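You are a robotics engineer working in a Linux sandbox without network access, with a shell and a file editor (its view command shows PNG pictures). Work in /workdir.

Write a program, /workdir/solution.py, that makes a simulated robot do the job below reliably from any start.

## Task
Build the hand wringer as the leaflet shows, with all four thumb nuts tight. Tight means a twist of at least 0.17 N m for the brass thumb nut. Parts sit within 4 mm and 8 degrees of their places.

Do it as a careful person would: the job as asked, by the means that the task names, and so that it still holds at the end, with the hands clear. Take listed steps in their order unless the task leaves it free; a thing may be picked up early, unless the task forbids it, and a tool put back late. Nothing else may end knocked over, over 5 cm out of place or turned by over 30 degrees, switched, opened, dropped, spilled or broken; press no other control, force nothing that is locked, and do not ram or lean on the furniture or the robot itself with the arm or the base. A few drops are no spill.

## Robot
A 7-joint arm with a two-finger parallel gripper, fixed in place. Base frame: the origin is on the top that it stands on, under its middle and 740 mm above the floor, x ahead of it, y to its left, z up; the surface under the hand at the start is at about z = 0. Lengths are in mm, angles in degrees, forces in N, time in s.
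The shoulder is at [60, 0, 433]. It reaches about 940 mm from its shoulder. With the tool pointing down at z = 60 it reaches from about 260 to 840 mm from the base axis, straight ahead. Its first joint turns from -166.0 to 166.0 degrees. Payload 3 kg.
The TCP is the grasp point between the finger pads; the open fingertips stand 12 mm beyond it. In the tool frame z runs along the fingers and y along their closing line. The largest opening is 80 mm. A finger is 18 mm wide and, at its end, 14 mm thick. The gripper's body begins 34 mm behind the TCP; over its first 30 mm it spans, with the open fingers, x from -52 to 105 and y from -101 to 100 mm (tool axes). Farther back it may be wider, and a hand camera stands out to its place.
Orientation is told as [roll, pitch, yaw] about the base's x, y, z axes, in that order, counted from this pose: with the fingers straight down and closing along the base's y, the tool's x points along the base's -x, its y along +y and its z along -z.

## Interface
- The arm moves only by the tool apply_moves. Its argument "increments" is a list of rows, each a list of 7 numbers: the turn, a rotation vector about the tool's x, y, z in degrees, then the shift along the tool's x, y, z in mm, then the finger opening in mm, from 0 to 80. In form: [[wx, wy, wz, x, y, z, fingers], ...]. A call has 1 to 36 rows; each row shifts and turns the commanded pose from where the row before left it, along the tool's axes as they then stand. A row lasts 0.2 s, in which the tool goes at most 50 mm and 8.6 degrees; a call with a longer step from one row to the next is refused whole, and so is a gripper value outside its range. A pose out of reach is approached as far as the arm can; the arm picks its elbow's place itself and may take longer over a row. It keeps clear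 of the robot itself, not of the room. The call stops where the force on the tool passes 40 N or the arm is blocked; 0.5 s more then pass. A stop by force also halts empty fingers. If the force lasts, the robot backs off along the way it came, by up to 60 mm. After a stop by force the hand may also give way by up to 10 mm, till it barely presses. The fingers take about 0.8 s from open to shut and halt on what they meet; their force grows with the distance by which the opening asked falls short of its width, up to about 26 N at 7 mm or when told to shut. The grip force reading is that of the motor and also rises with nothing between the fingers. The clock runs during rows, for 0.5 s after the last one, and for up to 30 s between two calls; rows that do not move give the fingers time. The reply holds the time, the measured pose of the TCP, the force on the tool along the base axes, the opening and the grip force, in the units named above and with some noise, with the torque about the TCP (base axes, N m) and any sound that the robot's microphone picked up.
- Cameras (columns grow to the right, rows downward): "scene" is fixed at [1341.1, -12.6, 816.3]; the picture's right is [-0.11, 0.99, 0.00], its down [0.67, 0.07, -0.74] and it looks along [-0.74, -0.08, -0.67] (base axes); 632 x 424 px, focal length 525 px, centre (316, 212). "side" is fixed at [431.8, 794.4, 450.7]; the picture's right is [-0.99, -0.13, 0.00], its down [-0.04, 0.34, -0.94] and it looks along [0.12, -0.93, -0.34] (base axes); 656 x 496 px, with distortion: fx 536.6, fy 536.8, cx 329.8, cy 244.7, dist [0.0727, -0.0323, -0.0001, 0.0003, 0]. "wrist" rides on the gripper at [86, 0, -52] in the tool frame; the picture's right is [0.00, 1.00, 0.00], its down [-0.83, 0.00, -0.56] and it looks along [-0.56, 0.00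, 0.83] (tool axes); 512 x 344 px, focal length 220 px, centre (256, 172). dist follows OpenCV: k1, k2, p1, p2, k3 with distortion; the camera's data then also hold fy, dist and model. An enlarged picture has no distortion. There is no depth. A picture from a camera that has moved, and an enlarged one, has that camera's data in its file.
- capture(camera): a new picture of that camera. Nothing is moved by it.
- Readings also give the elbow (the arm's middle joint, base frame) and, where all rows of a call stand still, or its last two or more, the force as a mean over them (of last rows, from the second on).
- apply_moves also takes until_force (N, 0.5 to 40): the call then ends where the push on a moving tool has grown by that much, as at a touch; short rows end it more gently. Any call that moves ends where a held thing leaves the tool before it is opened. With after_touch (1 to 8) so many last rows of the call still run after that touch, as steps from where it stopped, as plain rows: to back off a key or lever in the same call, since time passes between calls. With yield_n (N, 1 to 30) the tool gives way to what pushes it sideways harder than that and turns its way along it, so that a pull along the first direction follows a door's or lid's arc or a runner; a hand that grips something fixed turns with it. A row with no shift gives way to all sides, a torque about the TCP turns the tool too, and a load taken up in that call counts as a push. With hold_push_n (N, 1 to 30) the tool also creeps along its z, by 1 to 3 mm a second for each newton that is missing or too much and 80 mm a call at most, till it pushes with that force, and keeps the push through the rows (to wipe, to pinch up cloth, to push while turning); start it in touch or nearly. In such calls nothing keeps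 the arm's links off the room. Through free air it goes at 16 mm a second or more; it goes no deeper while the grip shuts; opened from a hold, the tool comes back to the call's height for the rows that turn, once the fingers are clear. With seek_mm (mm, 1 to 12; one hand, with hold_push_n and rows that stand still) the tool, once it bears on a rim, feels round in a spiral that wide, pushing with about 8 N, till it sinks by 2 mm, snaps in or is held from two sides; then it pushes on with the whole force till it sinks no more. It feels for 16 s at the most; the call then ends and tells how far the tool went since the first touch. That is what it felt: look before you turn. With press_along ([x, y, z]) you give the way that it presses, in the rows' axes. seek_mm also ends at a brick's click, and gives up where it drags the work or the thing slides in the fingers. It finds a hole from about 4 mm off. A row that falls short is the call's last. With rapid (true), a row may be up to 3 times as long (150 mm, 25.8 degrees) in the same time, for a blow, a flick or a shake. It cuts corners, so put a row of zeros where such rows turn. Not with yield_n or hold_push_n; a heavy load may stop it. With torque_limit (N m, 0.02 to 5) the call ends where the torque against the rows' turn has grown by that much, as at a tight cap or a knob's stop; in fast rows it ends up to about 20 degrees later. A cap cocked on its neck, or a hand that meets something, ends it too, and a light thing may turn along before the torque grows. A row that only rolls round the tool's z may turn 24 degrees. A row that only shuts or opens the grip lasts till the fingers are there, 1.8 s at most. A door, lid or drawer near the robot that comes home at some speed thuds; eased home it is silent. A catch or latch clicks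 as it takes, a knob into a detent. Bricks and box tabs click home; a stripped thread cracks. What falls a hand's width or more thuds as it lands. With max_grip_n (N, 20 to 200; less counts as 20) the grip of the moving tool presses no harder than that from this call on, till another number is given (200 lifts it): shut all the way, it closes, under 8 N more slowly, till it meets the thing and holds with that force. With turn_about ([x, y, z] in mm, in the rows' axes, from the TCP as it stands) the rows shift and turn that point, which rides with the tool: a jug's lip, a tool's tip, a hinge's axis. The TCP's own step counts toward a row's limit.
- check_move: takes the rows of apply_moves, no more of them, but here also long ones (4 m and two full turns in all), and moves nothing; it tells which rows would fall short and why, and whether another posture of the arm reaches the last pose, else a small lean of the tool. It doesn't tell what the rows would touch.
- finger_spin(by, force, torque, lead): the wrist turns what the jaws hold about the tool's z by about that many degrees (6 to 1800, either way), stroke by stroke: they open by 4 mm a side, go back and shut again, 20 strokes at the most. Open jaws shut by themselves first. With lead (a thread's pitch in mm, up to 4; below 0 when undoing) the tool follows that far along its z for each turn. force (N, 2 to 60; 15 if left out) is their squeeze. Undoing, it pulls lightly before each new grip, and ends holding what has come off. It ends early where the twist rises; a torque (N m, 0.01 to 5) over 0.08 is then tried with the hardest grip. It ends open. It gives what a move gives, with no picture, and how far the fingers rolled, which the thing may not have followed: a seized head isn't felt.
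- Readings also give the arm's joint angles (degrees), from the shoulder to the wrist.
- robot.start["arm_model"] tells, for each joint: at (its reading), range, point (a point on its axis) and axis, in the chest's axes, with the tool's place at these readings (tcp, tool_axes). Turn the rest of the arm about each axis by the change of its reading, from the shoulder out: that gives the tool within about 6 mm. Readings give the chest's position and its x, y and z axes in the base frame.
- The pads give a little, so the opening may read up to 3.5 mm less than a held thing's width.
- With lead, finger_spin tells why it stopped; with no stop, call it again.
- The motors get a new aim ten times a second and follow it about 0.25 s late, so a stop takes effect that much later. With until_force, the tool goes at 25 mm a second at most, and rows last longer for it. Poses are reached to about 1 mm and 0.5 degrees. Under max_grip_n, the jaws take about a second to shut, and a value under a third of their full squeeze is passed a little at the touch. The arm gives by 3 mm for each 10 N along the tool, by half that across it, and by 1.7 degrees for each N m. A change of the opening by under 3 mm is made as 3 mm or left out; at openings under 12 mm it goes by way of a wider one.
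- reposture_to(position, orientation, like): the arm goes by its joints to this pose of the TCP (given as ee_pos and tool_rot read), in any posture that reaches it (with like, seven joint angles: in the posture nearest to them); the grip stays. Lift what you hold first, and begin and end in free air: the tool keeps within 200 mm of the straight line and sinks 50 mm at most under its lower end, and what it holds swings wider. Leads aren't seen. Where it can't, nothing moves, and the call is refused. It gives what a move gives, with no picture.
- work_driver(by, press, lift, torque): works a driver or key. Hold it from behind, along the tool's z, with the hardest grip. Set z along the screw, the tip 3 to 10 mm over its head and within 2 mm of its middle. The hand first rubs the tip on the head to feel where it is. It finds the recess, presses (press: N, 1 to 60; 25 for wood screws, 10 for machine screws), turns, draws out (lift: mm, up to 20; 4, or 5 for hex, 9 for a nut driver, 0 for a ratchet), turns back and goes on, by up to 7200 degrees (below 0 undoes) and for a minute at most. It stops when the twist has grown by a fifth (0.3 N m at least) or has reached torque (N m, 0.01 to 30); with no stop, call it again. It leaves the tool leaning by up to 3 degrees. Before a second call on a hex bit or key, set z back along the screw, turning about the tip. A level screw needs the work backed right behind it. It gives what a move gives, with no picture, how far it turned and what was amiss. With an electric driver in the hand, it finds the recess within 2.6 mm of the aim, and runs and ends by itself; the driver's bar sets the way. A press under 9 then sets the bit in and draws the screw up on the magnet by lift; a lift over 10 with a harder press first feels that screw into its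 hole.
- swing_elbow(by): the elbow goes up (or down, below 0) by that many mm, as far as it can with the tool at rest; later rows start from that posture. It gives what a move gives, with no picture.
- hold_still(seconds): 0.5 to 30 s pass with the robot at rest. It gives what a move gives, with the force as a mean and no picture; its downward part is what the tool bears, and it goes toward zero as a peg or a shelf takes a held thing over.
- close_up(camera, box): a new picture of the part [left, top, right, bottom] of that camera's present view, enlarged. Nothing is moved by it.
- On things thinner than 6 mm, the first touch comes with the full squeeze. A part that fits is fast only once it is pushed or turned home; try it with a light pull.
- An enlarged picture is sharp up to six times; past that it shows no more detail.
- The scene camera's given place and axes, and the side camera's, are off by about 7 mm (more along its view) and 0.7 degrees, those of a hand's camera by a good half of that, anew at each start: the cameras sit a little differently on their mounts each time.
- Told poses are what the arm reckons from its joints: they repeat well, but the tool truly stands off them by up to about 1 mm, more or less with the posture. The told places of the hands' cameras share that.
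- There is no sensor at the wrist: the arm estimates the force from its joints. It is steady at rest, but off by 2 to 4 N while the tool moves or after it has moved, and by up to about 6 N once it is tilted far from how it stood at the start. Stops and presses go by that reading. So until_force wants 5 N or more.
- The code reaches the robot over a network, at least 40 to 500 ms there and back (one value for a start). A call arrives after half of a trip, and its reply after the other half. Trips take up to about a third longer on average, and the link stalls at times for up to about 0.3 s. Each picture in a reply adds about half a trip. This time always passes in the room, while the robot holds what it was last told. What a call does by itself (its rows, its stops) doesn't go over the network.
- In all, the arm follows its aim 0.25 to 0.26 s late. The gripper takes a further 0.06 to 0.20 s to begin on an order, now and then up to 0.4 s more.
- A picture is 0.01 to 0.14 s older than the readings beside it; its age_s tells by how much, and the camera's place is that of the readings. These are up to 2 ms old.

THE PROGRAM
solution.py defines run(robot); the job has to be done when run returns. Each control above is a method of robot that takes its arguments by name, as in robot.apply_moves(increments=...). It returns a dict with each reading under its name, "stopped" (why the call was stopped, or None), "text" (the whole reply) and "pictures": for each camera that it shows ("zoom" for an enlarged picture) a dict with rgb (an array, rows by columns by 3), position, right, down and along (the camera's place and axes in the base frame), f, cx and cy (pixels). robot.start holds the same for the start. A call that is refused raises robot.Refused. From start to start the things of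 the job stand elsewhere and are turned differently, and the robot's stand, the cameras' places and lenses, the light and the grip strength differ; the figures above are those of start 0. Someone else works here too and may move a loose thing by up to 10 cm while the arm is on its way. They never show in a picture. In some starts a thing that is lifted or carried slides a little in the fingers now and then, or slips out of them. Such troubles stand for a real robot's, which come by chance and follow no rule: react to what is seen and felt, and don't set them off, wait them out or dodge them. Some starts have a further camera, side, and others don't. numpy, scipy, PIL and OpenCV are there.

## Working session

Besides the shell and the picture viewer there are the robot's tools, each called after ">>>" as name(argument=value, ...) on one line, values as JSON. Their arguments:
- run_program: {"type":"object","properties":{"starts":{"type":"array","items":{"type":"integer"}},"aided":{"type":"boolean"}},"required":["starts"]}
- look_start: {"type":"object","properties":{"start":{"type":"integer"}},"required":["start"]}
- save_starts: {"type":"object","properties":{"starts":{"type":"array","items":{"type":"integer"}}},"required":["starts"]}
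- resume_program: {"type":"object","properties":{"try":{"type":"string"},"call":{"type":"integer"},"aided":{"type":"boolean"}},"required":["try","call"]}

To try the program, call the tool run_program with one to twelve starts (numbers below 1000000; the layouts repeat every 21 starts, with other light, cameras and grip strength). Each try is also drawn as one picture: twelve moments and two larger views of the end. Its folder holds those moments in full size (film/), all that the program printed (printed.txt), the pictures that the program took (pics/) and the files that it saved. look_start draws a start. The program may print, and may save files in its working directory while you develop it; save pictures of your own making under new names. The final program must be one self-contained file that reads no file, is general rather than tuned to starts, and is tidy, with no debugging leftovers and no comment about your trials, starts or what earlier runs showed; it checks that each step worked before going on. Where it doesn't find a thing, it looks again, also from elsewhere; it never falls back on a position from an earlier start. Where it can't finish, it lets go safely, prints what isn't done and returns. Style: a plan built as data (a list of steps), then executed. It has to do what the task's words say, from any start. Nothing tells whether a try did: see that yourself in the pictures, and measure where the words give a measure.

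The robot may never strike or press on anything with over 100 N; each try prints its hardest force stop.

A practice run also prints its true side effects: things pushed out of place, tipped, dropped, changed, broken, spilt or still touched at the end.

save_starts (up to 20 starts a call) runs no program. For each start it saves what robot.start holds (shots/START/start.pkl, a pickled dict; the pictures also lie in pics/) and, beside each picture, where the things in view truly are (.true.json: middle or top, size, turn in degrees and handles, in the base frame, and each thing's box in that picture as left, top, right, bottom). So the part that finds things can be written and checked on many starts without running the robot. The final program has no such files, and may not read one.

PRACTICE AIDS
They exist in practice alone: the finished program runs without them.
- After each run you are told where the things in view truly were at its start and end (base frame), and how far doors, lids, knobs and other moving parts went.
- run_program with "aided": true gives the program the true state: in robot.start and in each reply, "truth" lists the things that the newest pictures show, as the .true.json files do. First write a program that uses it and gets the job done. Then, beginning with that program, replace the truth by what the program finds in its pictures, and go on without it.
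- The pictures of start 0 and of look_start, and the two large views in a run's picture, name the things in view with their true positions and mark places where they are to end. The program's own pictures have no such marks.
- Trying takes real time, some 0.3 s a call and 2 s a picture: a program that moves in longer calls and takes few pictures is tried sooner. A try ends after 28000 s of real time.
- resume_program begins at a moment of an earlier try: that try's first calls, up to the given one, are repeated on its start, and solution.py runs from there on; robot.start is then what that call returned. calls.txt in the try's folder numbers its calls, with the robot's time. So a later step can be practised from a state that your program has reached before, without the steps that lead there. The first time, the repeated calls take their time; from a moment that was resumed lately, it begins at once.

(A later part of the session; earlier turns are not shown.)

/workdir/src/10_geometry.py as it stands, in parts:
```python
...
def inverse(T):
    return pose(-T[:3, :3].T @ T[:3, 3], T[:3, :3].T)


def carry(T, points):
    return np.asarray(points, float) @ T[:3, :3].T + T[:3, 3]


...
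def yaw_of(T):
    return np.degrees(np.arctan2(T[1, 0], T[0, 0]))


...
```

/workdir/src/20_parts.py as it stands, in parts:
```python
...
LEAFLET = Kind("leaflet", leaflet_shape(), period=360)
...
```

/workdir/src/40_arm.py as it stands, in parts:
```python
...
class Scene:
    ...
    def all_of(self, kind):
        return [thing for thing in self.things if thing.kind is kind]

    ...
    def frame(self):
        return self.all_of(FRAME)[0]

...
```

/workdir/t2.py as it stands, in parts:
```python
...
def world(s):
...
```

```bash
cd /workdir; cat src/50_eyes.py src/60_plan.py
```

```text
# ---------------------------------------------------------------- finding things

FOUND = 0.4  # the score from which a fit counts
LYING = (3, 3, 0.7, 0.2, 0.2, 5)  # how far a thing that lies flat may be off its guessed place, in mm and degrees
SEATED = (2, 2, 3, 2, 2, 3)
HELD = (3, 0.4, 3, 0.7, 5, 0.7)


def blobs(mask):
    """The pixels of each patch of a mask, the largest first."""
    count, labels = cv2.connectedComponents(cv2.morphologyEx(mask.astype(np.uint8), cv2.MORPH_OPEN, np.ones((3, 3))))
    return sorted((np.argwhere(labels == k)[:, ::-1] for k in range(1, count)), key=len, reverse=True)


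def best_fit(shape, view, guesses, shifts, step, fill, sigma, pivot=np.eye(4)):
    """The score and the place of a shape that lies at one of the guesses, moved by one of the shifts.

    sigma tells how it may then still move, about pivot in its own frame.
    """
    into, back = inverse(view.camera), inverse(pivot)
    best = (0.0, guesses[0])
    for guess in search(shape, view, guesses, shifts, step, fill):
        x, share = adjust(shape, [view], lambda x, _: into @ guess @ pivot @ twist(x) @ back, sigma, 2.5 * step)
        place = guess @ pivot @ twist(x) @ back
        face = carry(place, shape.face)
        face = face[view.inside(view.project(face)) & in_sight(face, view.camera[:3, 3], view.covers)]
        colour = view.sample(fill, view.project(face)[None]).mean() if len(face) else 0.5
        best = max(best, (share * min(1.0, 0.4 + colour), place), key=lambda fit: fit[0])
    return best


def fit_lying(kind, view, fill, place, spread, turn, sigma=LYING):
    """Fits a thing that lies flat, up to spread mm and turn degrees off the place."""
    step = max(1.0, kind.size / 70, spread / 20)
    turns = grid([min(turn, kind.period / 2)], np.degrees(3 * step / kind.size))[:, 0]
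    guesses = [place @ flat(0, 0, 0, angle) for angle in turns]
    return best_fit(kind.shape, view, guesses, grid((spread, spread, 0), step), step, fill, sigma)


def overview(picture):
    """The places of the frame and of the leaflet in a picture of the whole bench, or None.

    Seen from before the leaflet, the frame's x points to the right.
    """
    view = View(picture)
    green = view.likeness(GREEN, np.median(view.hues, (0, 1)))
    for blob in blobs(green > 0.5)[:2]:
        guess = flat(*view.on_level(blob.mean(0), 30)[:2])
        score, frame = fit_lying(FRAME, view, green, guess, 50, 90, (8, 8, 5, 0.3, 0.3, 4))
        if score > FOUND:
            break
    else:
        return None
    light, window = np.ascontiguousarray(view.hues[..., 2]), np.ones((int(view.f / 45) | 1,) * 2, np.uint8)
    around = grid((200, 100, 0), 25)
    table = np.median(view.sample(light, view.project(carry(frame, around[np.abs(around[:, 0]) > 140]))[None]))
    paper = cv2.morphologyEx(light, cv2.MORPH_CLOSE, window)
    printed = cv2.blur(((paper > table + 0.2) & (paper - cv2.erode(light, window) > 0.25)).astype(np.float32), window.shape)
    guesses = [frame @ flat(0, 0, 0, side) @ flat(0, 200, 0, yaw) for side in (0, 180) for yaw in range(-40, 41, 4)]
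    score, leaflet = best_fit(LEAFLET.shape, view, guesses, grid((300, 300, 0), 12), 12, printed, (10, 10, 5, 0.5, 0.5, 4))
    if (inverse(frame) @ leaflet)[1, 3] < 0:
        frame = frame @ flat(0, 0, 0, 180)
    if score < 0.6 or FRAME.shape.gap(LEAFLET.shape, inverse(frame) @ leaflet, 20) < 10:
        return None
    return levelled(frame, 0), levelled(frame, 0) @ levelled(inverse(frame) @ leaflet, 0)


class Eyes:
    """The camera on the hand: lens is its told pose in the tool's frame, mount the correction to it."""

    def __init__(self, robot, arm, scene):
        self.robot, self.arm, self.scene = robot, arm, scene
        self.wide = View(robot.start["pictures"]["wrist"])
        self.lens, self.mount = inverse(arm.tool) @ self.wide.told, np.eye(4)
        self.table = None

    def picture(self, points=None):
        """A new picture, enlarged to the points if there are any."""
        self.arm.settle()
        if points is None:
            return View(self.robot.capture(camera="wrist")["pictures"]["wrist"], self.mount)
        size = self.wide.size
        pixels = np.clip(self.wide.pixels(carry(inverse(self.arm.tool @ self.lens @ self.mount), points)), 0, size)
        half = np.clip((np.ptp(pixels, axis=0) / size).max(), 0.17, 1) * size / 2
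        middle = np.clip((pixels.min(0) + pixels.max(0)) / 2, half, size - half)
        reply = self.robot.close_up(camera="wrist", box=np.r_[middle - half, middle + half].tolist())
        return View(reply["pictures"]["zoom"], self.mount)

    def bodies(self, *skip):
        """All that can hide something from the camera."""
        fingers = (hand_shape(round(self.arm.width), False), self.arm.tool)
        return [fingers] + [(thing.kind.shape, thing.place) for thing in self.scene.things if thing not in skip]

    def viewpoints(self, points, distance, skip=()):
        """Postures that show the points from this distance, the best first."""
        camera, target, found = self.lens @ self.mount, (points.min(0) + points.max(0)) / 2, []
        bearing = np.degrees(np.arctan2(*(target - self.arm.points[0])[1::-1]))
        for pitch, turn in itertools.product((20, 0, 35, -15), range(0, 360, 30)):
            axes = spin((bearing + turn) * Z) @ DOWN @ spin(pitch * Y)
            eye = target - distance * axes @ camera[:3, 2]
            tool = pose(eye - axes @ camera[:3, 3], axes)
            joints = self.arm.posture(tool) if tool[2, 3] > 125 else None
            if joints is None or not self.arm.at_ease(joints) or self.scene.clearance(joints, self.arm.opening) < 22:
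                continue
            bodies = [(hand_shape(round(self.arm.opening), False), tool)] + self.bodies(*skip)[1:]
            seen = in_sight(points, eye, bodies) & self.wide.inside(self.wide.pixels(carry(inverse(tool @ camera), points)), 10)
            found.append((abs(pitch - 20) / 200 + np.abs(joints - self.arm.joints).sum() / 2000 - seen.mean(), joints))
        return [joints for _, joints in sorted(found, key=lambda pair: pair[0])]

    def learn_table(self, view):
        """Takes the table's hues from around the frame."""
        around = grid((200, 130, 0), 10)
        pixels = view.project(carry(self.scene.frame.place, around[(np.abs(around) > (150, 95, 0)).any(1)]))
        self.table = np.median(view.sample(view.hues, pixels[view.inside(pixels)][None])[0], 0)

    def calibrate(self, views):
        """Finds the camera's mount and the frame's place from several views of the frame; tells how well they fit."""
        for reach in (10, 3):
            mount, frame = self.mount, self.scene.frame.place
            x, share = adjust(FRAME.shape, views, lambda x, k: inverse(views[k].told @ mount @ twist(x[:6])) @ frame @ twist(x[6:]),
                              (5, 5, 5, 0.6, 0.6, 0.6, 10, 10, 0.1, 0.02, 0.02, 3), reach)
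            self.mount = mount @ twist(x[:6])
            self.scene.move_frame(levelled(frame @ twist(x[6:]), 0))
        return share

    def locate(self, thing, spread, turn, view=None):
        """Looks for a thing that lies flat near its place; returns the score and the place."""
        kind = thing.kind
        view = view or self.picture(carry(thing.place, kind.shape.corners + np.sign(kind.shape.corners) * (spread + 4, spread + 4, 0)))
        view.cover(self.bodies(thing))
        score, place = fit_lying(kind, view, view.likeness(kind.colour, self.table), thing.place, spread, turn)
        return score, levelled(place, place[2, 3])

    def identify(self, kinds, points):
        """The thing of one of these kinds that lies whole in view about these points, or None."""
        middle, span = (points.min(0) + points.max(0)) / 2, np.ptp(points, axis=0).max() / 2
        size = max(kind.size for kind in kinds)
        view = self.picture(np.vstack([points, middle + grid((1, 1, 0), 1) * (span + 12)]))
        fits = [(*self.locate(Thing(kind, flat(*middle[:2], kind.rest)), max(8, 0.2 * size, span - 0.3 * size), 180, view), kind)
                for kind in kinds]
        score, place, kind = max(fits, key=lambda fit: fit[0])
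        whole = view.inside(view.project(carry(place, kind.shape.hull))).mean() > 0.8
        if score > FOUND and whole and self.scene.gap(kind.shape, place, self.scene.all_of(RACK), table=False) > -2:
            return Thing(kind, levelled(place, kind.rest))
        return None

    def spot(self, missing):
        """Adds the missing things that are in view to the scene; returns the view and the points that stay in doubt."""
        view, doubts = self.picture(), [np.zeros((0, 3))]
        for colour in (BLUE, CREAM, WOOD, WHITE, GREEN, RED, BRASS, BLACK):
            mask = view.likeness(colour, self.table) > 0.5
            while kinds := [kind for kind in missing() if kind.colour == colour]:
                for shape, place in self.bodies()[1:]:
                    mask &= ~view.silhouette(shape, place, 1)
                blob = next(iter(blobs(mask)), None)
                if blob is None:
                    break
                points = view.on_level(blob, kinds[0].rest + 8)
                area = len(blob) * (np.linalg.norm(points.mean(0) - view.camera[:3, 3]) / view.f) ** 2
                plan = np.prod(np.ptp(kinds[0].shape.corners, axis=0)[:2])
                if 0.12 * plan < area < 5 * plan and in_sight(points, view.camera[:3, 3], self.bodies()).mean() > 0.6 \
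                        and np.ptp(points, axis=0).max() < 3 * kinds[0].size:
                    thing = self.identify(kinds, points)
                    if thing:
                        self.scene.add(thing)
                        continue
                    doubts.append(points)
                mask[blob[:, 1], blob[:, 0]] = False
        return view, np.vstack(doubts)

    def in_hand(self, load, view, spread):
        """Fits the held part, which may have slid and swung between the jaws; returns the score and its pose in them."""
        thing, tool = load.thing, view.told @ inverse(self.lens)
        view.cover(self.bodies(thing))
        swings = grid([2.5 * spread * min(1, 60 / thing.kind.size)], np.degrees(3 / thing.kind.size))[:, 0]
        guesses = [tool @ twist((0, 0, 0, 0, angle, 0)) @ load.in_hand for angle in swings]
        score, place = best_fit(thing.kind.shape, view, guesses, grid((spread, 0, spread), 0.8) @ tool[:3, :3].T, 0.8,
                                view.likeness(thing.kind.colour, self.table), HELD, inverse(load.in_hand))
        return score, inverse(tool) @ place

    def frame_under(self, view, spread):
        """Fits the frame as it shows from here, with the arm's small errors; returns the score and its place."""
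        frame = self.scene.frame
        view.cover(self.bodies(frame))
        return best_fit(FRAME.shape, view, [levelled(frame.place, 0)], grid((spread, spread, 0), 1), 1,
                        view.likeness(GREEN, self.table), (2, 2, 1, 0.1, 0.1, 0.3))

    def seated(self, thing):
        """Fits a part near its seat; returns the score and its place."""
        shape = thing.kind.shape
        view = self.picture(carry(thing.place, shape.corners + 14 * np.sign(shape.corners - shape.corners.mean(0))))
        view.cover(self.bodies(thing))
        return best_fit(shape, view, [thing.place], grid((2, 2, 8), 1), 1, view.likeness(thing.kind.colour, self.table), SEATED)


# ---------------------------------------------------------------- the plan, and how to take and to put a part

class Step(NamedTuple):
    """A part and its seat on the frame.

    It first meets the frame at the height entry and is let go at the height release, leaning outward by lean.
    """
    kind: Kind
    seat: tuple
    entry: float
    release: float
    lean: float = 0.0

    def __str__(self):
        return f"{self.kind.name} at {self.seat[:2]}"


PLAN = [
    Step(TRAY, (0, 0, 10), 14, 10),
    *(Step(LOWER_BLOCK, (a * 112, 0, 20), 125, 89) for a in SIDES),
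    Step(CRANK_ROLLER, (0, 0, 46), 139, 46),
    Step(TOP_ROLLER, (0, 0, 82), 139, 82),
    *(Step(UPPER_BLOCK, (a * 112, 0, 94), 125, 95.5) for a in SIDES),
    *(Step(BUFFER, (a * 112, 0, 108), 125, 108) for a in SIDES),
    *(Step(YOKE, (a * 112, 0, 125.2), 150, 125.2) for a in SIDES),
    *(Step(NUT, (a * 112, b * 25, 135.2), 150, 148) for b in SIDES for a in SIDES),
    *(Step(BOARD, (0, b * 54, 48), 58, 53, -b * 13) for b in SIDES[::-1]),
]
LIFT = 30.0
RACK_PLAY = 35.0  # how far from its place the rack may be left


class Take(NamedTuple):
    """How a thing is taken: the grip, the opening of the jaws and the posture above it."""
    cost: float
    thing: Thing
    grip: Grip
    opening: float
    joints: np.ndarray


class Put(NamedTuple):
    """How a part is built in: its turn on the frame and the posture above the frame."""
    cost: float
    turn: float
    joints: np.ndarray


def standoff(kind):
    """The shift of the tool from a grip back to where the camera sees the whole part."""
    return pose((0, 0, -120 if kind.size > 100 else -65))


def clear_height(kind):
    """The height at which a part passes over the studs."""
    return STUD_TOP + 15 - kind.shape.corners[0, 2]


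@contextlib.contextmanager
def supposing(things, motion):
    """Moves things in thought, for the time of a with block."""
    places = [thing.place for thing in things]
    for thing in things:
        thing.place = motion @ thing.place
    try:
        yield
    finally:
        for thing, place in zip(things, places):
            thing.place = place


class Planner:
    """Chooses grips and postures that the arm reaches without touching anything."""

    def __init__(self, arm, scene):
        self.arm, self.scene = arm, scene
        self.failed = []

    def beside(self, more=(), without=()):
        """A planner for the scene with some things added and some left out."""
        return Planner(self.arm, Scene(self.arm, [t for t in self.scene.things if t not in without] + list(more)))

    def over_seat(self, step, turn, height):
        """The place of a part on its way into its seat."""
        x, y, _ = step.seat
        return self.scene.frame.place @ twist((x, y, height, step.lean, 0, 0)) @ flat(0, 0, 0, turn)

    def follow(self, tools, opening, skip):
        """The cost of going through these poses and the posture at the last one, or None."""
        if any(self.scene.gap(hand_shape(round(opening)), tool, skip) < 1.2 for tool in tools[1:]):
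            return None
        cost, joints = 0.0, None
        for tool in tools:
            joints = self.arm.posture(tool) if joints is None else self.arm.solve(tool, joints)
            if joints is None or self.scene.elbow_room(joints) < 8:
                return None
            play = np.minimum(joints - self.arm.low, self.arm.high - joints)
            if play[6] < 4:
                return None
            cost += np.maximum(0, 12 - play).sum()
        return cost, joints

    def take(self, thing, grip):
        tool = thing.place @ grip.tool
        for play in (12, 8, 5):
            opening = min(80.0, grip.width + play)
            hand = hand_shape(round(opening))
            gap = self.scene.gap(hand, tool, [thing], table=False)
            if gap > 2 and carry(tool, hand.hull)[:, 2].min() > 1.5:
                above = tool @ standoff(thing.kind)
                way = self.follow([tool, shifted(tool, LIFT * Z), between(tool, above, 0.5), above], opening, [thing])
                cost = grip.cost + 3 * max(0, 8 - gap) + 2 * (12 - play) + 40 * self.failed.count((thing, grip))
                return way and Take(cost + way[0], thing, grip, opening, way[1])
        return None

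    def any_take(self, thing):
        best = None
        for grip in sorted(thing.kind.grips, key=lambda grip: grip.cost):
            take = self.take(thing, grip) if best is None or grip.cost < best.cost else None
            if take and (best is None or take.cost < best.cost):
                best = take
        return best

    def puts(self, step, in_hand, width, skip):
        """The ways to build in a part that has this pose in the tool's frame."""
        opening = width + 5
        for turn in np.arange(0, 360, step.kind.period or 30):
            tools = [self.over_seat(step, turn, height) @ inverse(in_hand)
                     for height in (step.release, step.entry + 5, clear_height(step.kind))]
            gap = self.scene.gap(hand_shape(round(opening)), tools[0], skip)
            way = gap > 0.7 and self.follow(tools, opening, skip)
            if way:
                yield Put(way[0] + 3 * max(0, 5 - gap), turn, way[1])

    def ways(self, step):
        """The best way to take a loose part that also lets the arm build it in, or None."""
        things, best, known = self.scene.loose(step.kind), None, {}
        for grip, thing in sorted(itertools.product(step.kind.grips, things), key=lambda pair: pair[0].cost):
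            if best and grip.cost >= best.cost:
                break
            take = None if step.kind is NUT and grip.pitch else self.take(thing, grip)
            if take is None:
                continue
            like = grip if step.kind.period else next(g for g in step.kind.grips if g.pitch == grip.pitch)
            if like not in known:
                held = like.upright if step.kind is TOP_ROLLER else like.tool
                known[like] = list(self.puts(step, inverse(held), like.width, [thing]))
            for put in known[like]:
                turning = abs(take.joints[6] - self.arm.joints[6]) + abs(take.joints[6] - put.joints[6])
                cost = take.cost + put.cost + 0.03 * turning
                if best is None or cost < best.cost:
                    best = take._replace(cost=cost)
        return best

    def riders(self):
        """The rack and the rollers on it."""
        return [*self.scene.all_of(RACK), *self.scene.loose(TOP_ROLLER), *self.scene.loose(CRANK_ROLLER)]

    def haul(self, step, drawn):
        """How to draw the rack on so that the arm gets at the step's roller: a take (None if it stays) and a distance.

        The rack has been drawn toward the robot by drawn so far. Returns None if no distance will do.
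        """
        riders = self.riders()
        top, options = riders[1], []
        for distances in (np.arange(0, 125 - drawn, 5), np.arange(-5, -RACK_PLAY - drawn - 1, -5)):
            for distance in distances:
                with supposing(riders, pose(distance * riders[0].place[:3, 1])):
                    if distance and min(self.scene.gap(t.kind.shape, t.place, riders, table=False) for t in riders) < 5:
                        break
                    far = abs(drawn + distance) > RACK_PLAY
                    toll = (30 if distance else 0) + abs(distance) / 2 + (30 if far else 0)
                    if (far and step.kind is TOP_ROLLER) or any(cost < toll for cost, _ in options):
                        continue
                    take = self.ways(step)
                    if take:
                        options.append((take.cost + toll, distance))
        for share, (_, distance) in itertools.product((1, 0.5), sorted(options)):
            if not distance:
                return None, 0
            for grip in sorted(HAULS, key=lambda grip: grip.cost):
                takes = []
                for part in (0, 1, 0.33, 0.67):
                    with supposing(riders, pose(part * share * distance * riders[0].place[:3, 1])):
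                        takes.append(self.take(top, grip) if all(takes) else None)
                if all(takes):
                    return takes[0]._replace(opening=min(take.opening for take in takes)), share * distance
        return None

    def in_the_way(self, step, drawn):
        """A thing that has to be laid elsewhere before the step can be done, or None."""
        scene = self.scene
        others = [t for t in scene.things if t.kind.grips and t.seat is None and t.kind not in ROLLERS]
        if step.kind in ROLLERS:
            haul, riders = self.beside(without=others).haul(step, drawn), self.riders()
            with supposing(riders, pose((haul[1] if haul else 0) * riders[0].place[:3, 1])):
                return next((t for t in others if Scene(self.arm, riders).gap(t.kind.shape, t.place, table=False) < 6), None)
        parts = scene.loose(step.kind)
        for part in parts:
            if self.any_take(part):
                return part
        for part in parts:
            for other in sorted(others, key=lambda t: scene.gap(part.kind.shape, part.place, set(scene.things) - {t}, False)):
                if other is not part and self.beside(without=[other]).any_take(part) and self.any_take(other):
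                    return other
        return None

    def with_rollers(self):
        """A planner for the scene with the rollers in the frame as well."""
        return self.beside([Thing(s.kind, self.over_seat(s, 0, s.seat[2])) for s in PLAN if s.kind in ROLLERS])

    def hemmed_in(self):
        """A part that can be taken now, but not once the rollers are in, or None."""
        later = self.with_rollers().beside(without=self.riders()[1:])
        parts = [t for t in self.scene.things if t.kind.grips and t.seat is None and t.kind not in ROLLERS]
        return next((part for part in parts if not later.any_take(part) and self.any_take(part)), None)

    def spot(self, take, bench):
        """A free place within the bench's outline to lay the thing, where it is easy to take again, or None."""
        thing, frame, later = take.thing, self.scene.frame.place, self
        if self.scene.loose(CRANK_ROLLER) and thing.kind not in (TRAY, LOWER_BLOCK):
            riders = self.riders()
            later = self.with_rollers().beside(Thing(t.kind, shifted(t.place, distance * riders[0].place[:3, 1]))
                                               for t in riders for distance in (35, 70))
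        points = carry(frame, grid((450, 300, 0), 15)) * (1, 1, 0)
        points = points[np.abs(np.linalg.norm(points - self.arm.points[0] * (1, 1, 0), axis=1) - 480) < 220]
        points = points[np.argsort(np.linalg.norm(points - thing.place[:3, 3], axis=1))][3:]
        yaws = (0, 180, 90, 270, 45, 135, 225, 315)
        places = [(flat(x, y, 0, yaw_of(frame) + yaw), None) for x, y, _ in points for yaw in yaws]
        if thing.kind is TRAY:
            places[:0] = [(board.place @ flat(0, 0, 10, yaw), board) for yaw in yaws for board in self.scene.loose(BOARD)]
        for room, (place, under) in itertools.product((24, 14), places):
            corners = carry(place, thing.kind.shape.corners)[:, :2]
            if not under and ((corners @ bench[:, :2].T + bench[:, 2]).max() > 0
                              or later.scene.gap(thing.kind.shape, place, [thing], table=False) < room):
                continue
            if under and later.scene.gap(thing.kind.shape, place, [thing, *self.scene.loose(BOARD)], table=False) < 10:
                continue
            with supposing([thing], place @ inverse(thing.place)):
                down = self.take(thing, take.grip)
                again = filter(None, (later.take(thing, grip) for grip in thing.kind.grips if grip.cost == 0))
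                if down and down.cost < take.grip.cost + 55 - room and any(other.cost < 48 - room for other in again):
                    return place
        return None
```

```bash
cd /workdir; cat dev.py t2.py t8.py tr.py mont.py showlog.py e5.py t1.py; ls runs; ls start0 start0/pics; cat start0/pics/000_scene.json | head -50
```

```text
import pickle, json, glob, sys, time
for _f in ('10_geometry','20_parts','30_vision','40_arm','50_eyes','60_plan','70_job'): exec(open(f'/workdir/src/{_f}.py').read())
from mont import mont
np.set_printoptions(precision=2,suppress=True,linewidth=170)
def draw(view, shape, T, im=None, col=(255,0,255), sc=1):
    if im is None: im=cv2.resize(np.ascontiguousarray(view.rgb[:,:,::-1]),None,fx=sc,fy=sc,interpolation=cv2.INTER_CUBIC); im=(255*(im/255.)**0.7).astype(np.uint8)
    p,px,n=view.outline(shape,T)
    for u in px: cv2.circle(im,tuple(int(v) for v in np.round(((u+.5)*sc-.5)*16)),12,col,-1,cv2.LINE_AA,4)
    return im
def dimfit(make, dims, views, to_camera, sigma, dsig=1.0, reach=10, rounds=10, x=None, fixed=()):
    """dev: like adjust, with the dims free too"""
    names=[n for n in dims if n not in fixed]; sigma=np.r_[sigma,[dsig]*len(names)]; n0=len(sigma)-len(names)
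    x=np.r_[np.zeros(n0) if x is None else x, np.zeros(len(names))]
    def mk(x): return make(**{**dims,**{n:dims[n]+v for n,v in zip(names,x[n0:])}})
    for width in np.r_[np.geomspace(reach/2,0.9,rounds),0.9,0.9]:
        N,b=np.diag(1/sigma**2),-x/sigma**2; sh=mk(x); shs=[mk(x+1e-4*e) for e in np.eye(len(x))[n0:]]; st=[]
        for k,v in enumerate(views):
            T=to_camera(x[:n0],k); keep,P,px,nr=v.outline(sh,T)
            if len(P)<4: st.append((0,0)); continue
            off,w=v.ridges(px,nr,int(2.5*width)+1); fo=(w*(np.abs(off)<1.5)).max(1).mean()
            w=w*np.exp(-.5*(off/width)**2); tot=w.sum(1); miss=(w*off).sum(1)/(tot+1e-6); tr=tot/(tot+.3)/(1+width)**2
            J=[((v.pixels(carry(to_camera(x[:n0]+e,k),P))-px)*nr).sum(1)*100 for e in .01*np.eye(n0)]
            for s2 in shs:
                P2=s2.edges(inverse(T)[:3,3])[0]
                J.append(((v.pixels(carry(T,P2[keep]))-px)*nr).sum(1)*1e4 if len(P2)==len(keep) else 0*miss)
            J=np.stack(J,1); N+=J.T@(J*tr[:,None]); b+=J.T@(miss*tr); st.append((round(fo,2),round(float(np.sqrt((miss**2*tr).sum()/tr.sum())),2)))
        x+=np.linalg.solve(N,b)
    sd=np.sqrt(np.diag(np.linalg.inv(N)))
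    print(' '.join(f'{n}={dims[n]+v:.2f}({s:.2f})' for n,v,s in zip(names,x[n0:],sd[n0:]))); print([(round(float(a),2),b) for a,b in st])
    return x[:n0], mk(x)
from dev import *
from tr import load
leaf=pickle.load(open('leaf.pkl','rb'))
KN={'wringer frame':FRAME,'drip tray':TRAY,'crank roller':CRANK_ROLLER,'top roller':TOP_ROLLER,'lower block':LOWER_BLOCK,'upper block':UPPER_BLOCK,'rubber buffer':BUFFER,'cheek yoke':YOKE,'feed board':BOARD,'brass thumb nut':NUT}
def world(s):
    d,th=load(s)
    class R: start=d
    arm=Arm(R); sc=Scene(arm,[Thing(STAND,np.eye(4))]); sc.things.append(Thing(LEAFLET,leaf[s if s!=12 else 33]))
    for t in th:
        k=KN.get(t['name'])
        if not k: continue
        T=flat(*t['centre'][:2],k.rest,t.get('yaw',0) if k.period else 0)
        if k is CRANK_ROLLER: T=T@flat(-28.5,0)
        if not any(o.kind is k and apart(o.place,T)[0]<5 for o in sc.things): sc.things.append(Thing(k,T))
    a,b=sc.all_of(TOP_ROLLER)[0].place,sc.all_of(CRANK_ROLLER)[0].place
    d=a[:2,3]-b[:2,3]
    sc.things.append(Thing(RACK,flat(*(a[:2,3]+b[:2,3])/2,0,yaw_of(a)+(180 if a[:2,1]@d<0 else 0))))
    return arm,sc,Planner(arm,sc)
def goto(arm,sc,q,op,load=None):
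    r=sc.route(q,op,load); arm.joints=q; arm.tool=arm.forward(q)[0]; return '/%s'%('%d%d'%(len(r[0]),len(r[1])-1) if r else 'NOROUTE')
def lifted(arm,tk):
    arm.tool=shifted(tk.thing.place@tk.grip.tool,LIFT*Z); arm.joints=arm.solve(arm.tool,tk.joints)
def simulate(arm,sc,pl,out):
    drawn=0
    bench=ConvexHull(np.vstack([[(0,0)]]+[carry(t.place,t.kind.shape.corners)[:,:2] for t in sc.things if t.kind is not STAND])).equations
    def aside(t):
        tk=pl.any_take(t); pc=tk and pl.spot(tk,bench)
        if pc is None: out.append('<NOSPOT %s>'%t.kind.name); return False
        o='<%s %s>%s'%(t.kind.name,carry(inverse(sc.frame.place),t.place[:3,3])[:2].round(),carry(inverse(sc.frame.place),pc[:3,3])[:2].round()); o+=goto(arm,sc,tk.joints,tk.opening); lifted(arm,tk)
        t.place=pc; t2=pl.take(t,tk.grip); out.append(o+goto(arm,sc,t2.joints,tk.grip.width,Load(t,inverse(tk.grip.tool)))); return True
    for st in PLAN:
        th=sc.loose(st.kind)
        if not th: out.append('-'); continue
        tk=None
        for _ in range(5):
            if st.kind is CRANK_ROLLER and (t:=pl.hemmed_in()):
                if aside(t): continue
            if st.kind in ROLLERS:
                h=pl.haul(st,drawn)
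                if h and h[1]:
                    out.append('[haul %d c%d]'%(h[1],h[0].grip.cost)+goto(arm,sc,h[0].joints,h[0].opening)); drawn+=h[1]; R=pl.riders(); d=h[1]*R[0].place[:3,1]
                    for t in R: t.place=shifted(t.place,d)
                    continue
            tk=pl.ways(st)
            if tk: break
            t=pl.in_the_way(st,drawn)
            if not t or not aside(t): break
        if tk is None: out.append(st.kind.name.upper()+'!'+str(th[0].place[:2,3].round())); thing=th[0]
        else:
            thing=tk.thing; o=st.kind.name[:2]+'%d'%tk.cost+goto(arm,sc,tk.joints,tk.opening); lifted(arm,tk)
            ih=inverse(tk.grip.upright if st.kind is TOP_ROLLER else tk.grip.tool); put=min(pl.puts(st,ih,tk.grip.width,[thing]),key=lambda p:p.cost,default=None)
            out.append(o+(goto(arm,sc,put.joints,tk.grip.width,Load(thing,ih)) if put else '/NOPUT'))
        thing.seat=flat(*st.seat); thing.place=sc.frame.place@thing.seat
if __name__=='__main__':
  for s in eval(sys.argv[1]):
    t0=time.time(); out=[]; simulate(*world(s),out)
    print(s,' '.join(out),'%.0fs'%(time.time()-t0),flush=True)
import t2
from t2 import *
g0=t2.goto
def goto(arm,sc,q,op,load=None):
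    q0=arm.joints.copy(); T0=arm.tool
    r=g0(arm,sc,q,op,load)
    if 'NO' in r:
        room=lambda j:sc.clearance(j,op,load); I=inverse(sc.frame.place)
        for j in (q0,q):
            T=arm.forward(j)[0]
            print('  ',j.round(),T[:3,3].round(),'fr',carry(I,T[:3,3]).round(),'z',(I@T)[:3,2].round(2),'room %.1f'%room(j),'elb %.1f'%sc.elbow_room(j),[bool(sc.climb(j,h,room)) for h in (215,290,370)],load and load.thing.kind.name)
    return r
t2.goto=goto
for s in eval(sys.argv[1]):
    out=[]; simulate(*world(s),out); print(s,' '.join(out),flush=True)
import pickle, json, numpy as np
def load(s):
    d=pickle.load(open(f'/workdir/shots/{s}/start.pkl','rb'))
    th={}
    for c in d['pictures']:
        for t in json.load(open(f'/workdir/shots/{s}/pics/000_{c}.true.json'))['things']:
            th[(t['name'],tuple(t['centre']))]=t
    return d, list(th.values())
import sys, cv2, numpy as np
def mont(files, out, cols=3, scale=1.0):
    ims=[cv2.imread(f) if isinstance(f,str) else f for f in files]
    ims=[cv2.resize(i,None,fx=scale,fy=scale,interpolation=cv2.INTER_AREA if scale<1 else cv2.INTER_CUBIC) for i in ims]
    h=max(i.shape[0] for i in ims); w=max(i.shape[1] for i in ims)
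    rows=(len(ims)+cols-1)//cols
    M=np.zeros((rows*h,cols*w,3),np.uint8)
    for k,i in enumerate(ims):
        M[k//cols*h:k//cols*h+i.shape[0],k%cols*w:k%cols*w+i.shape[1]]=i
    cv2.imwrite(out,M)
if __name__=='__main__':
    mont(sys.argv[4:], sys.argv[1], int(sys.argv[2]), float(sys.argv[3]))
import sys, pickle, cv2, numpy as np
from mont import mont
L=pickle.load(open(sys.argv[1],'rb'))
idx=eval(sys.argv[2]); ims=[]
for i in idx:
    im=np.ascontiguousarray(L[i]['pic']['rgb'][:,:,::-1]); cv2.putText(im,str(i),(5,20),0,0.7,(255,0,255),2); ims.append(im)
mont(ims,'v/a.png',int(sys.argv[3]),float(sys.argv[4]) if len(sys.argv)>4 else 1)
print(len(L))

import pickle
np.set_printoptions(precision=1,suppress=True,linewidth=170)
def run(robot):
    arm=Arm(robot); arm.low[3]=20; log=[]
    def T(p,yaw=0,pitch=0,roll=0): return flat(0,0,0,0)@pose(p,spin(yaw*Z)@DOWN@spin(pitch*Y)@spin(roll*X))
    def to(G):
        q=next(arm.postures(G),None)
        if q is None: print('no ik',G[:3,3]); return False
        s=arm.swing(q); print('swing',G[:3,3],'q',q,'got',arm.joints-q,s or '','t',arm.reply['t']); return not s
    def chk(G):
        st=inverse(arm.tool)@G
        r=robot.check_move(increments=[[*spin_of(st).tolist(),*st[:3,3].tolist(),80]])
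        q=arm.solve(G,arm.joints)
        print('chk',G[:3,3],None if q is None else q.round(),'|',r['text'][:330].replace('\n',' '))
    arm.slide(shifted(arm.tool,40*Z))
    to(T((520,0,330)))
    for p,yaw,pitch in (((560,-150,420),-90,-75),((700,-300,450),-110,-75),((520,100,420),-70,-75)):
        if to(T(p,yaw,pitch)):
            robot.hold_still(seconds=.5)
            log.append(dict(pic=robot.capture(camera='wrist')['pictures']['wrist']))
    to(T((600,100,250)))
    to(T((760,0,120)))
    for x in (820,830,840,850,860): chk(T((x,0,46)))
    for x in (860,870,880,890,900): chk(T((x,0,46),0,-15))
    to(T((400,0,250)))
    for x in (300,270,250,230,210): chk(T((x,0,20)))
    for x in (270,250,230,210,190): chk(T((x,0,20),0,20))
    for x in (330,300,270,250): chk(T((x,0,200)))
    to(T((400,0,250),90))
    for x in (300,280,260,240): chk(T((x,0,20),90))
    for x in (280,260,240,220): chk(T((x,0,20),90,0,-20))
    to(T((400,0,250),179))
    for x in (300,280,260,240): chk(T((x,0,20),179))
    for x in (260,240,220,200,180): chk(T((x,0,20),179,-25))
    pickle.dump(log,open('log.pkl','wb'))
from dev import *
from tr import load
leaf=pickle.load(open('leaf.pkl','rb'))
bf=best_fit; sc=[]
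def best_fit(*a,**k):
    r=bf(*a,**k); sc.append(round(float(r[0]),2)); return r
import dev; dev.best_fit=best_fit
for s in eval(sys.argv[1]):
    d,th=load(s); t0=time.time(); sc.clear(); r=overview(d['pictures']['scene']); tf=[t for t in th if t['name']=='wringer frame'][0]; Ft=flat(*tf['centre'][:2],0,tf['yaw'])
    if r is None: print(s,sc,None); continue
    e=inverse(Ft)@r[0]; rel=inverse(r[0])@r[1]; old=inverse(Ft)@leaf[s]
    print(s,sc,e[:2,3].round(),round(yaw_of(e),1),'leaf',rel[:2,3].round(),round(yaw_of(rel),1),'vs old',(rel-old)[:2,3].round(),'%.1fs'%(time.time()-t0))
002_start0
004_start0
005_start0
006_start0
007_start0
008_start0
009_start0
start0:
pics

start0/pics:
000_scene.json
000_scene.png
000_side.json
000_side.png
000_wrist.json
000_wrist.png
{"position": [1341.1, -12.6, 816.3], "right": [-0.1059, 0.9944, 0.0], "down": [0.6692, 0.0713, -0.7397], "along": [-0.7355, -0.0784, -0.673], "f": 524.8, "cx": 316.0, "cy": 212.0, "age_s": 0.048}
```

View /workdir/start0/pics/000_scene.png

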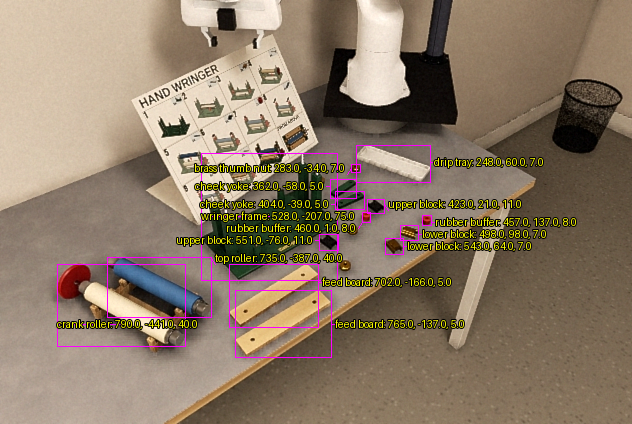

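```bash
cd /workdir; df -h . | tail -1; free -g | head -2; ls runs/008_start0 runs/008_start0/pics | head -40; head -20 runs/008_start0/calls.txt; cat runs/008_start0/pics/$(ls runs/008_start0/pics | grep json | sed -n 3p); python3 -V
```

```text
/dev/vda        252G  1.7G   80G   3% /
               total        used        free      shared  buff/cache   available
Mem:               3           0           3           0           0           3
runs/008_start0:
calls.txt
film
film.png
log.pkl
pics
printed.txt
solution.py

runs/008_start0/pics:
000_scene.json
000_scene.png
000_side.json
000_side.png
000_wrist.json
000_wrist.png
006_wrist.json
006_wrist.png
007_zoom.json
007_zoom.png
011_wrist.json
011_wrist.png
012_zoom.json
012_zoom.png
015_wrist.json
015_wrist.png
016_zoom.json
016_zoom.png
020_wrist.json
020_wrist.png
021_zoom.json
021_zoom.png
025_wrist.json
025_wrist.png
026_zoom.json
026_zoom.png
029_wrist.json
029_wrist.png
030_zoom.json
030_zoom.png
1 0.8 s apply_moves
2 3.1 s reposture_to
3 5.1 s reposture_to
4 6.2 s hold_still
5 6.3 s capture
6 6.5 s close_up
7 9.6 s reposture_to
8 10.8 s hold_still
9 10.9 s capture
10 11.1 s close_up
11 14.0 s reposture_to
12 15.1 s hold_still
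13 15.3 s capture
14 15.5 s close_up
15 22.1 s reposture_to
16 23.2 s hold_still
17 23.3 s capture
18 23.5 s close_up
19 26.0 s reposture_to
20 27.1 s hold_still
{"position": [226.1, -303.9, 393.6], "right": [-0.0037, 1.0, 0.0001], "down": [0.8274, 0.003, 0.5617], "along": [0.5617, 0.0022, -0.8274], "f": 220.5, "cx": 256.0, "cy": 172.0, "age_s": 0.033}Python 3.13.15
```

```bash
cd /workdir; export OMP_NUM_THREADS=1 OPENBLAS_NUM_THREADS=1; cat > t9.py <<'E'
from t2 import *
for s in range(20):
    arm,sc,pl=world(s); I=inverse(sc.frame.place)
    P=np.array([carry(I,t.place[:3,3]) for t in sc.things if t.kind.grips])
    print(s,'base',I[:2,3].round(),'yaw',round(yaw_of(sc.frame.place)),'parts',P.min(0)[:2].round(),P.max(0)[:2].round(),'tcp',carry(I,arm.tool[:3,3]).round(),'leaf',carry(I,sc.all_of(LEAFLET)[0].place[:3,3])[:2].round(), len(P))
E
python3 t9.py
```

```text
0 base [524. 218.] yaw 136 parts [-341. -215.] [387.  62.] tcp [ 88. 220. 341.] leaf [ 95. 160.] 15
1 base [516. 224.] yaw 178 parts [-313. -212.] [395. 154.] tcp [ 32. 298. 284.] leaf [ 10. 185.] 15
2 base [493. 108.] yaw -173 parts [-305. -251.] [384.  69.] tcp [ 121. -204.  282.] leaf [ 21. 205.] 15
3 base [459. 197.] yaw 176 parts [-319. -226.] [381. 120.] tcp [-31. -74. 310.] leaf [-97. 178.] 15
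4 base [557.  93.] yaw 142 parts [-289. -246.] [440.  93.] tcp [ 50.  88. 298.] leaf [164. 148.] 15
5 base [493. 317.] yaw 122 parts [-278. -227.] [428. 136.] tcp [ 390. -101.  359.] leaf [ 87. 204.] 15
6 base [515. -94.] yaw -179 parts [-369. -223.] [338. 179.] tcp [ -42. -104.  263.] leaf [ 84. 214.] 15
7 base [600.  61.] yaw 148 parts [-321. -309.] [428.  61.] tcp [ 267. -293.  337.] leaf [196. 117.] 15
8 base [578. 215.] yaw 134 parts [-303. -212.] [438.  65.] tcp [145.  63. 298.] leaf [173. 158.] 15
9 base [513. 273.] yaw 130 parts [-351. -183.] [380. 133.] tcp [ 301. -364.  264.] leaf [-57. 195.] 15
10 base [558.  48.] yaw -168 parts [-272. -274.] [399.   0.] tcp [ 379. -301.  343.] leaf [102. 146.] 15
11 base [487. 232.] yaw 127 parts [-334. -211.] [432. 132.] tcp [113. -78. 303.] leaf [ 98. 176.] 15
12 base [446. 224.] yaw 125 parts [-334. -240.] [406. 125.] tcp [-107.  167.  297.] leaf [ 32. 182.] 15
13 base [579. 257.] yaw 131 parts [-273. -222.] [488. 136.] tcp [ 95. 283. 302.] leaf [-36. 164.] 15
14 base [533. 261.] yaw 174 parts [-295. -228.] [438.  73.] tcp [ 231. -207.  301.] leaf [136. 167.] 15
15 base [577. 217.] yaw 136 parts [-288. -218.] [414.  66.] tcp [136. 195. 363.] leaf [ 53. 163.] 15
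16 base [587. 106.] yaw 136 parts [-318. -230.] [461.  50.] tcp [ 146. -120.  361.] leaf [169. 124.] 15
17 base [514. 188.] yaw 131 parts [-284. -222.] [473.  91.] tcp [ 397. -360.  269.] leaf [164. 166.] 15
18 base [543. 179.] yaw 136 parts [-297. -203.] [467.  58.] tcp [ 46.  91. 342.] leaf [ 70. 150.] 15
19 base [525. 311.] yaw 170 parts [-261. -206.] [461. 109.] tcp [-50. -37. 279.] leaf [ 34. 168.] 15
```

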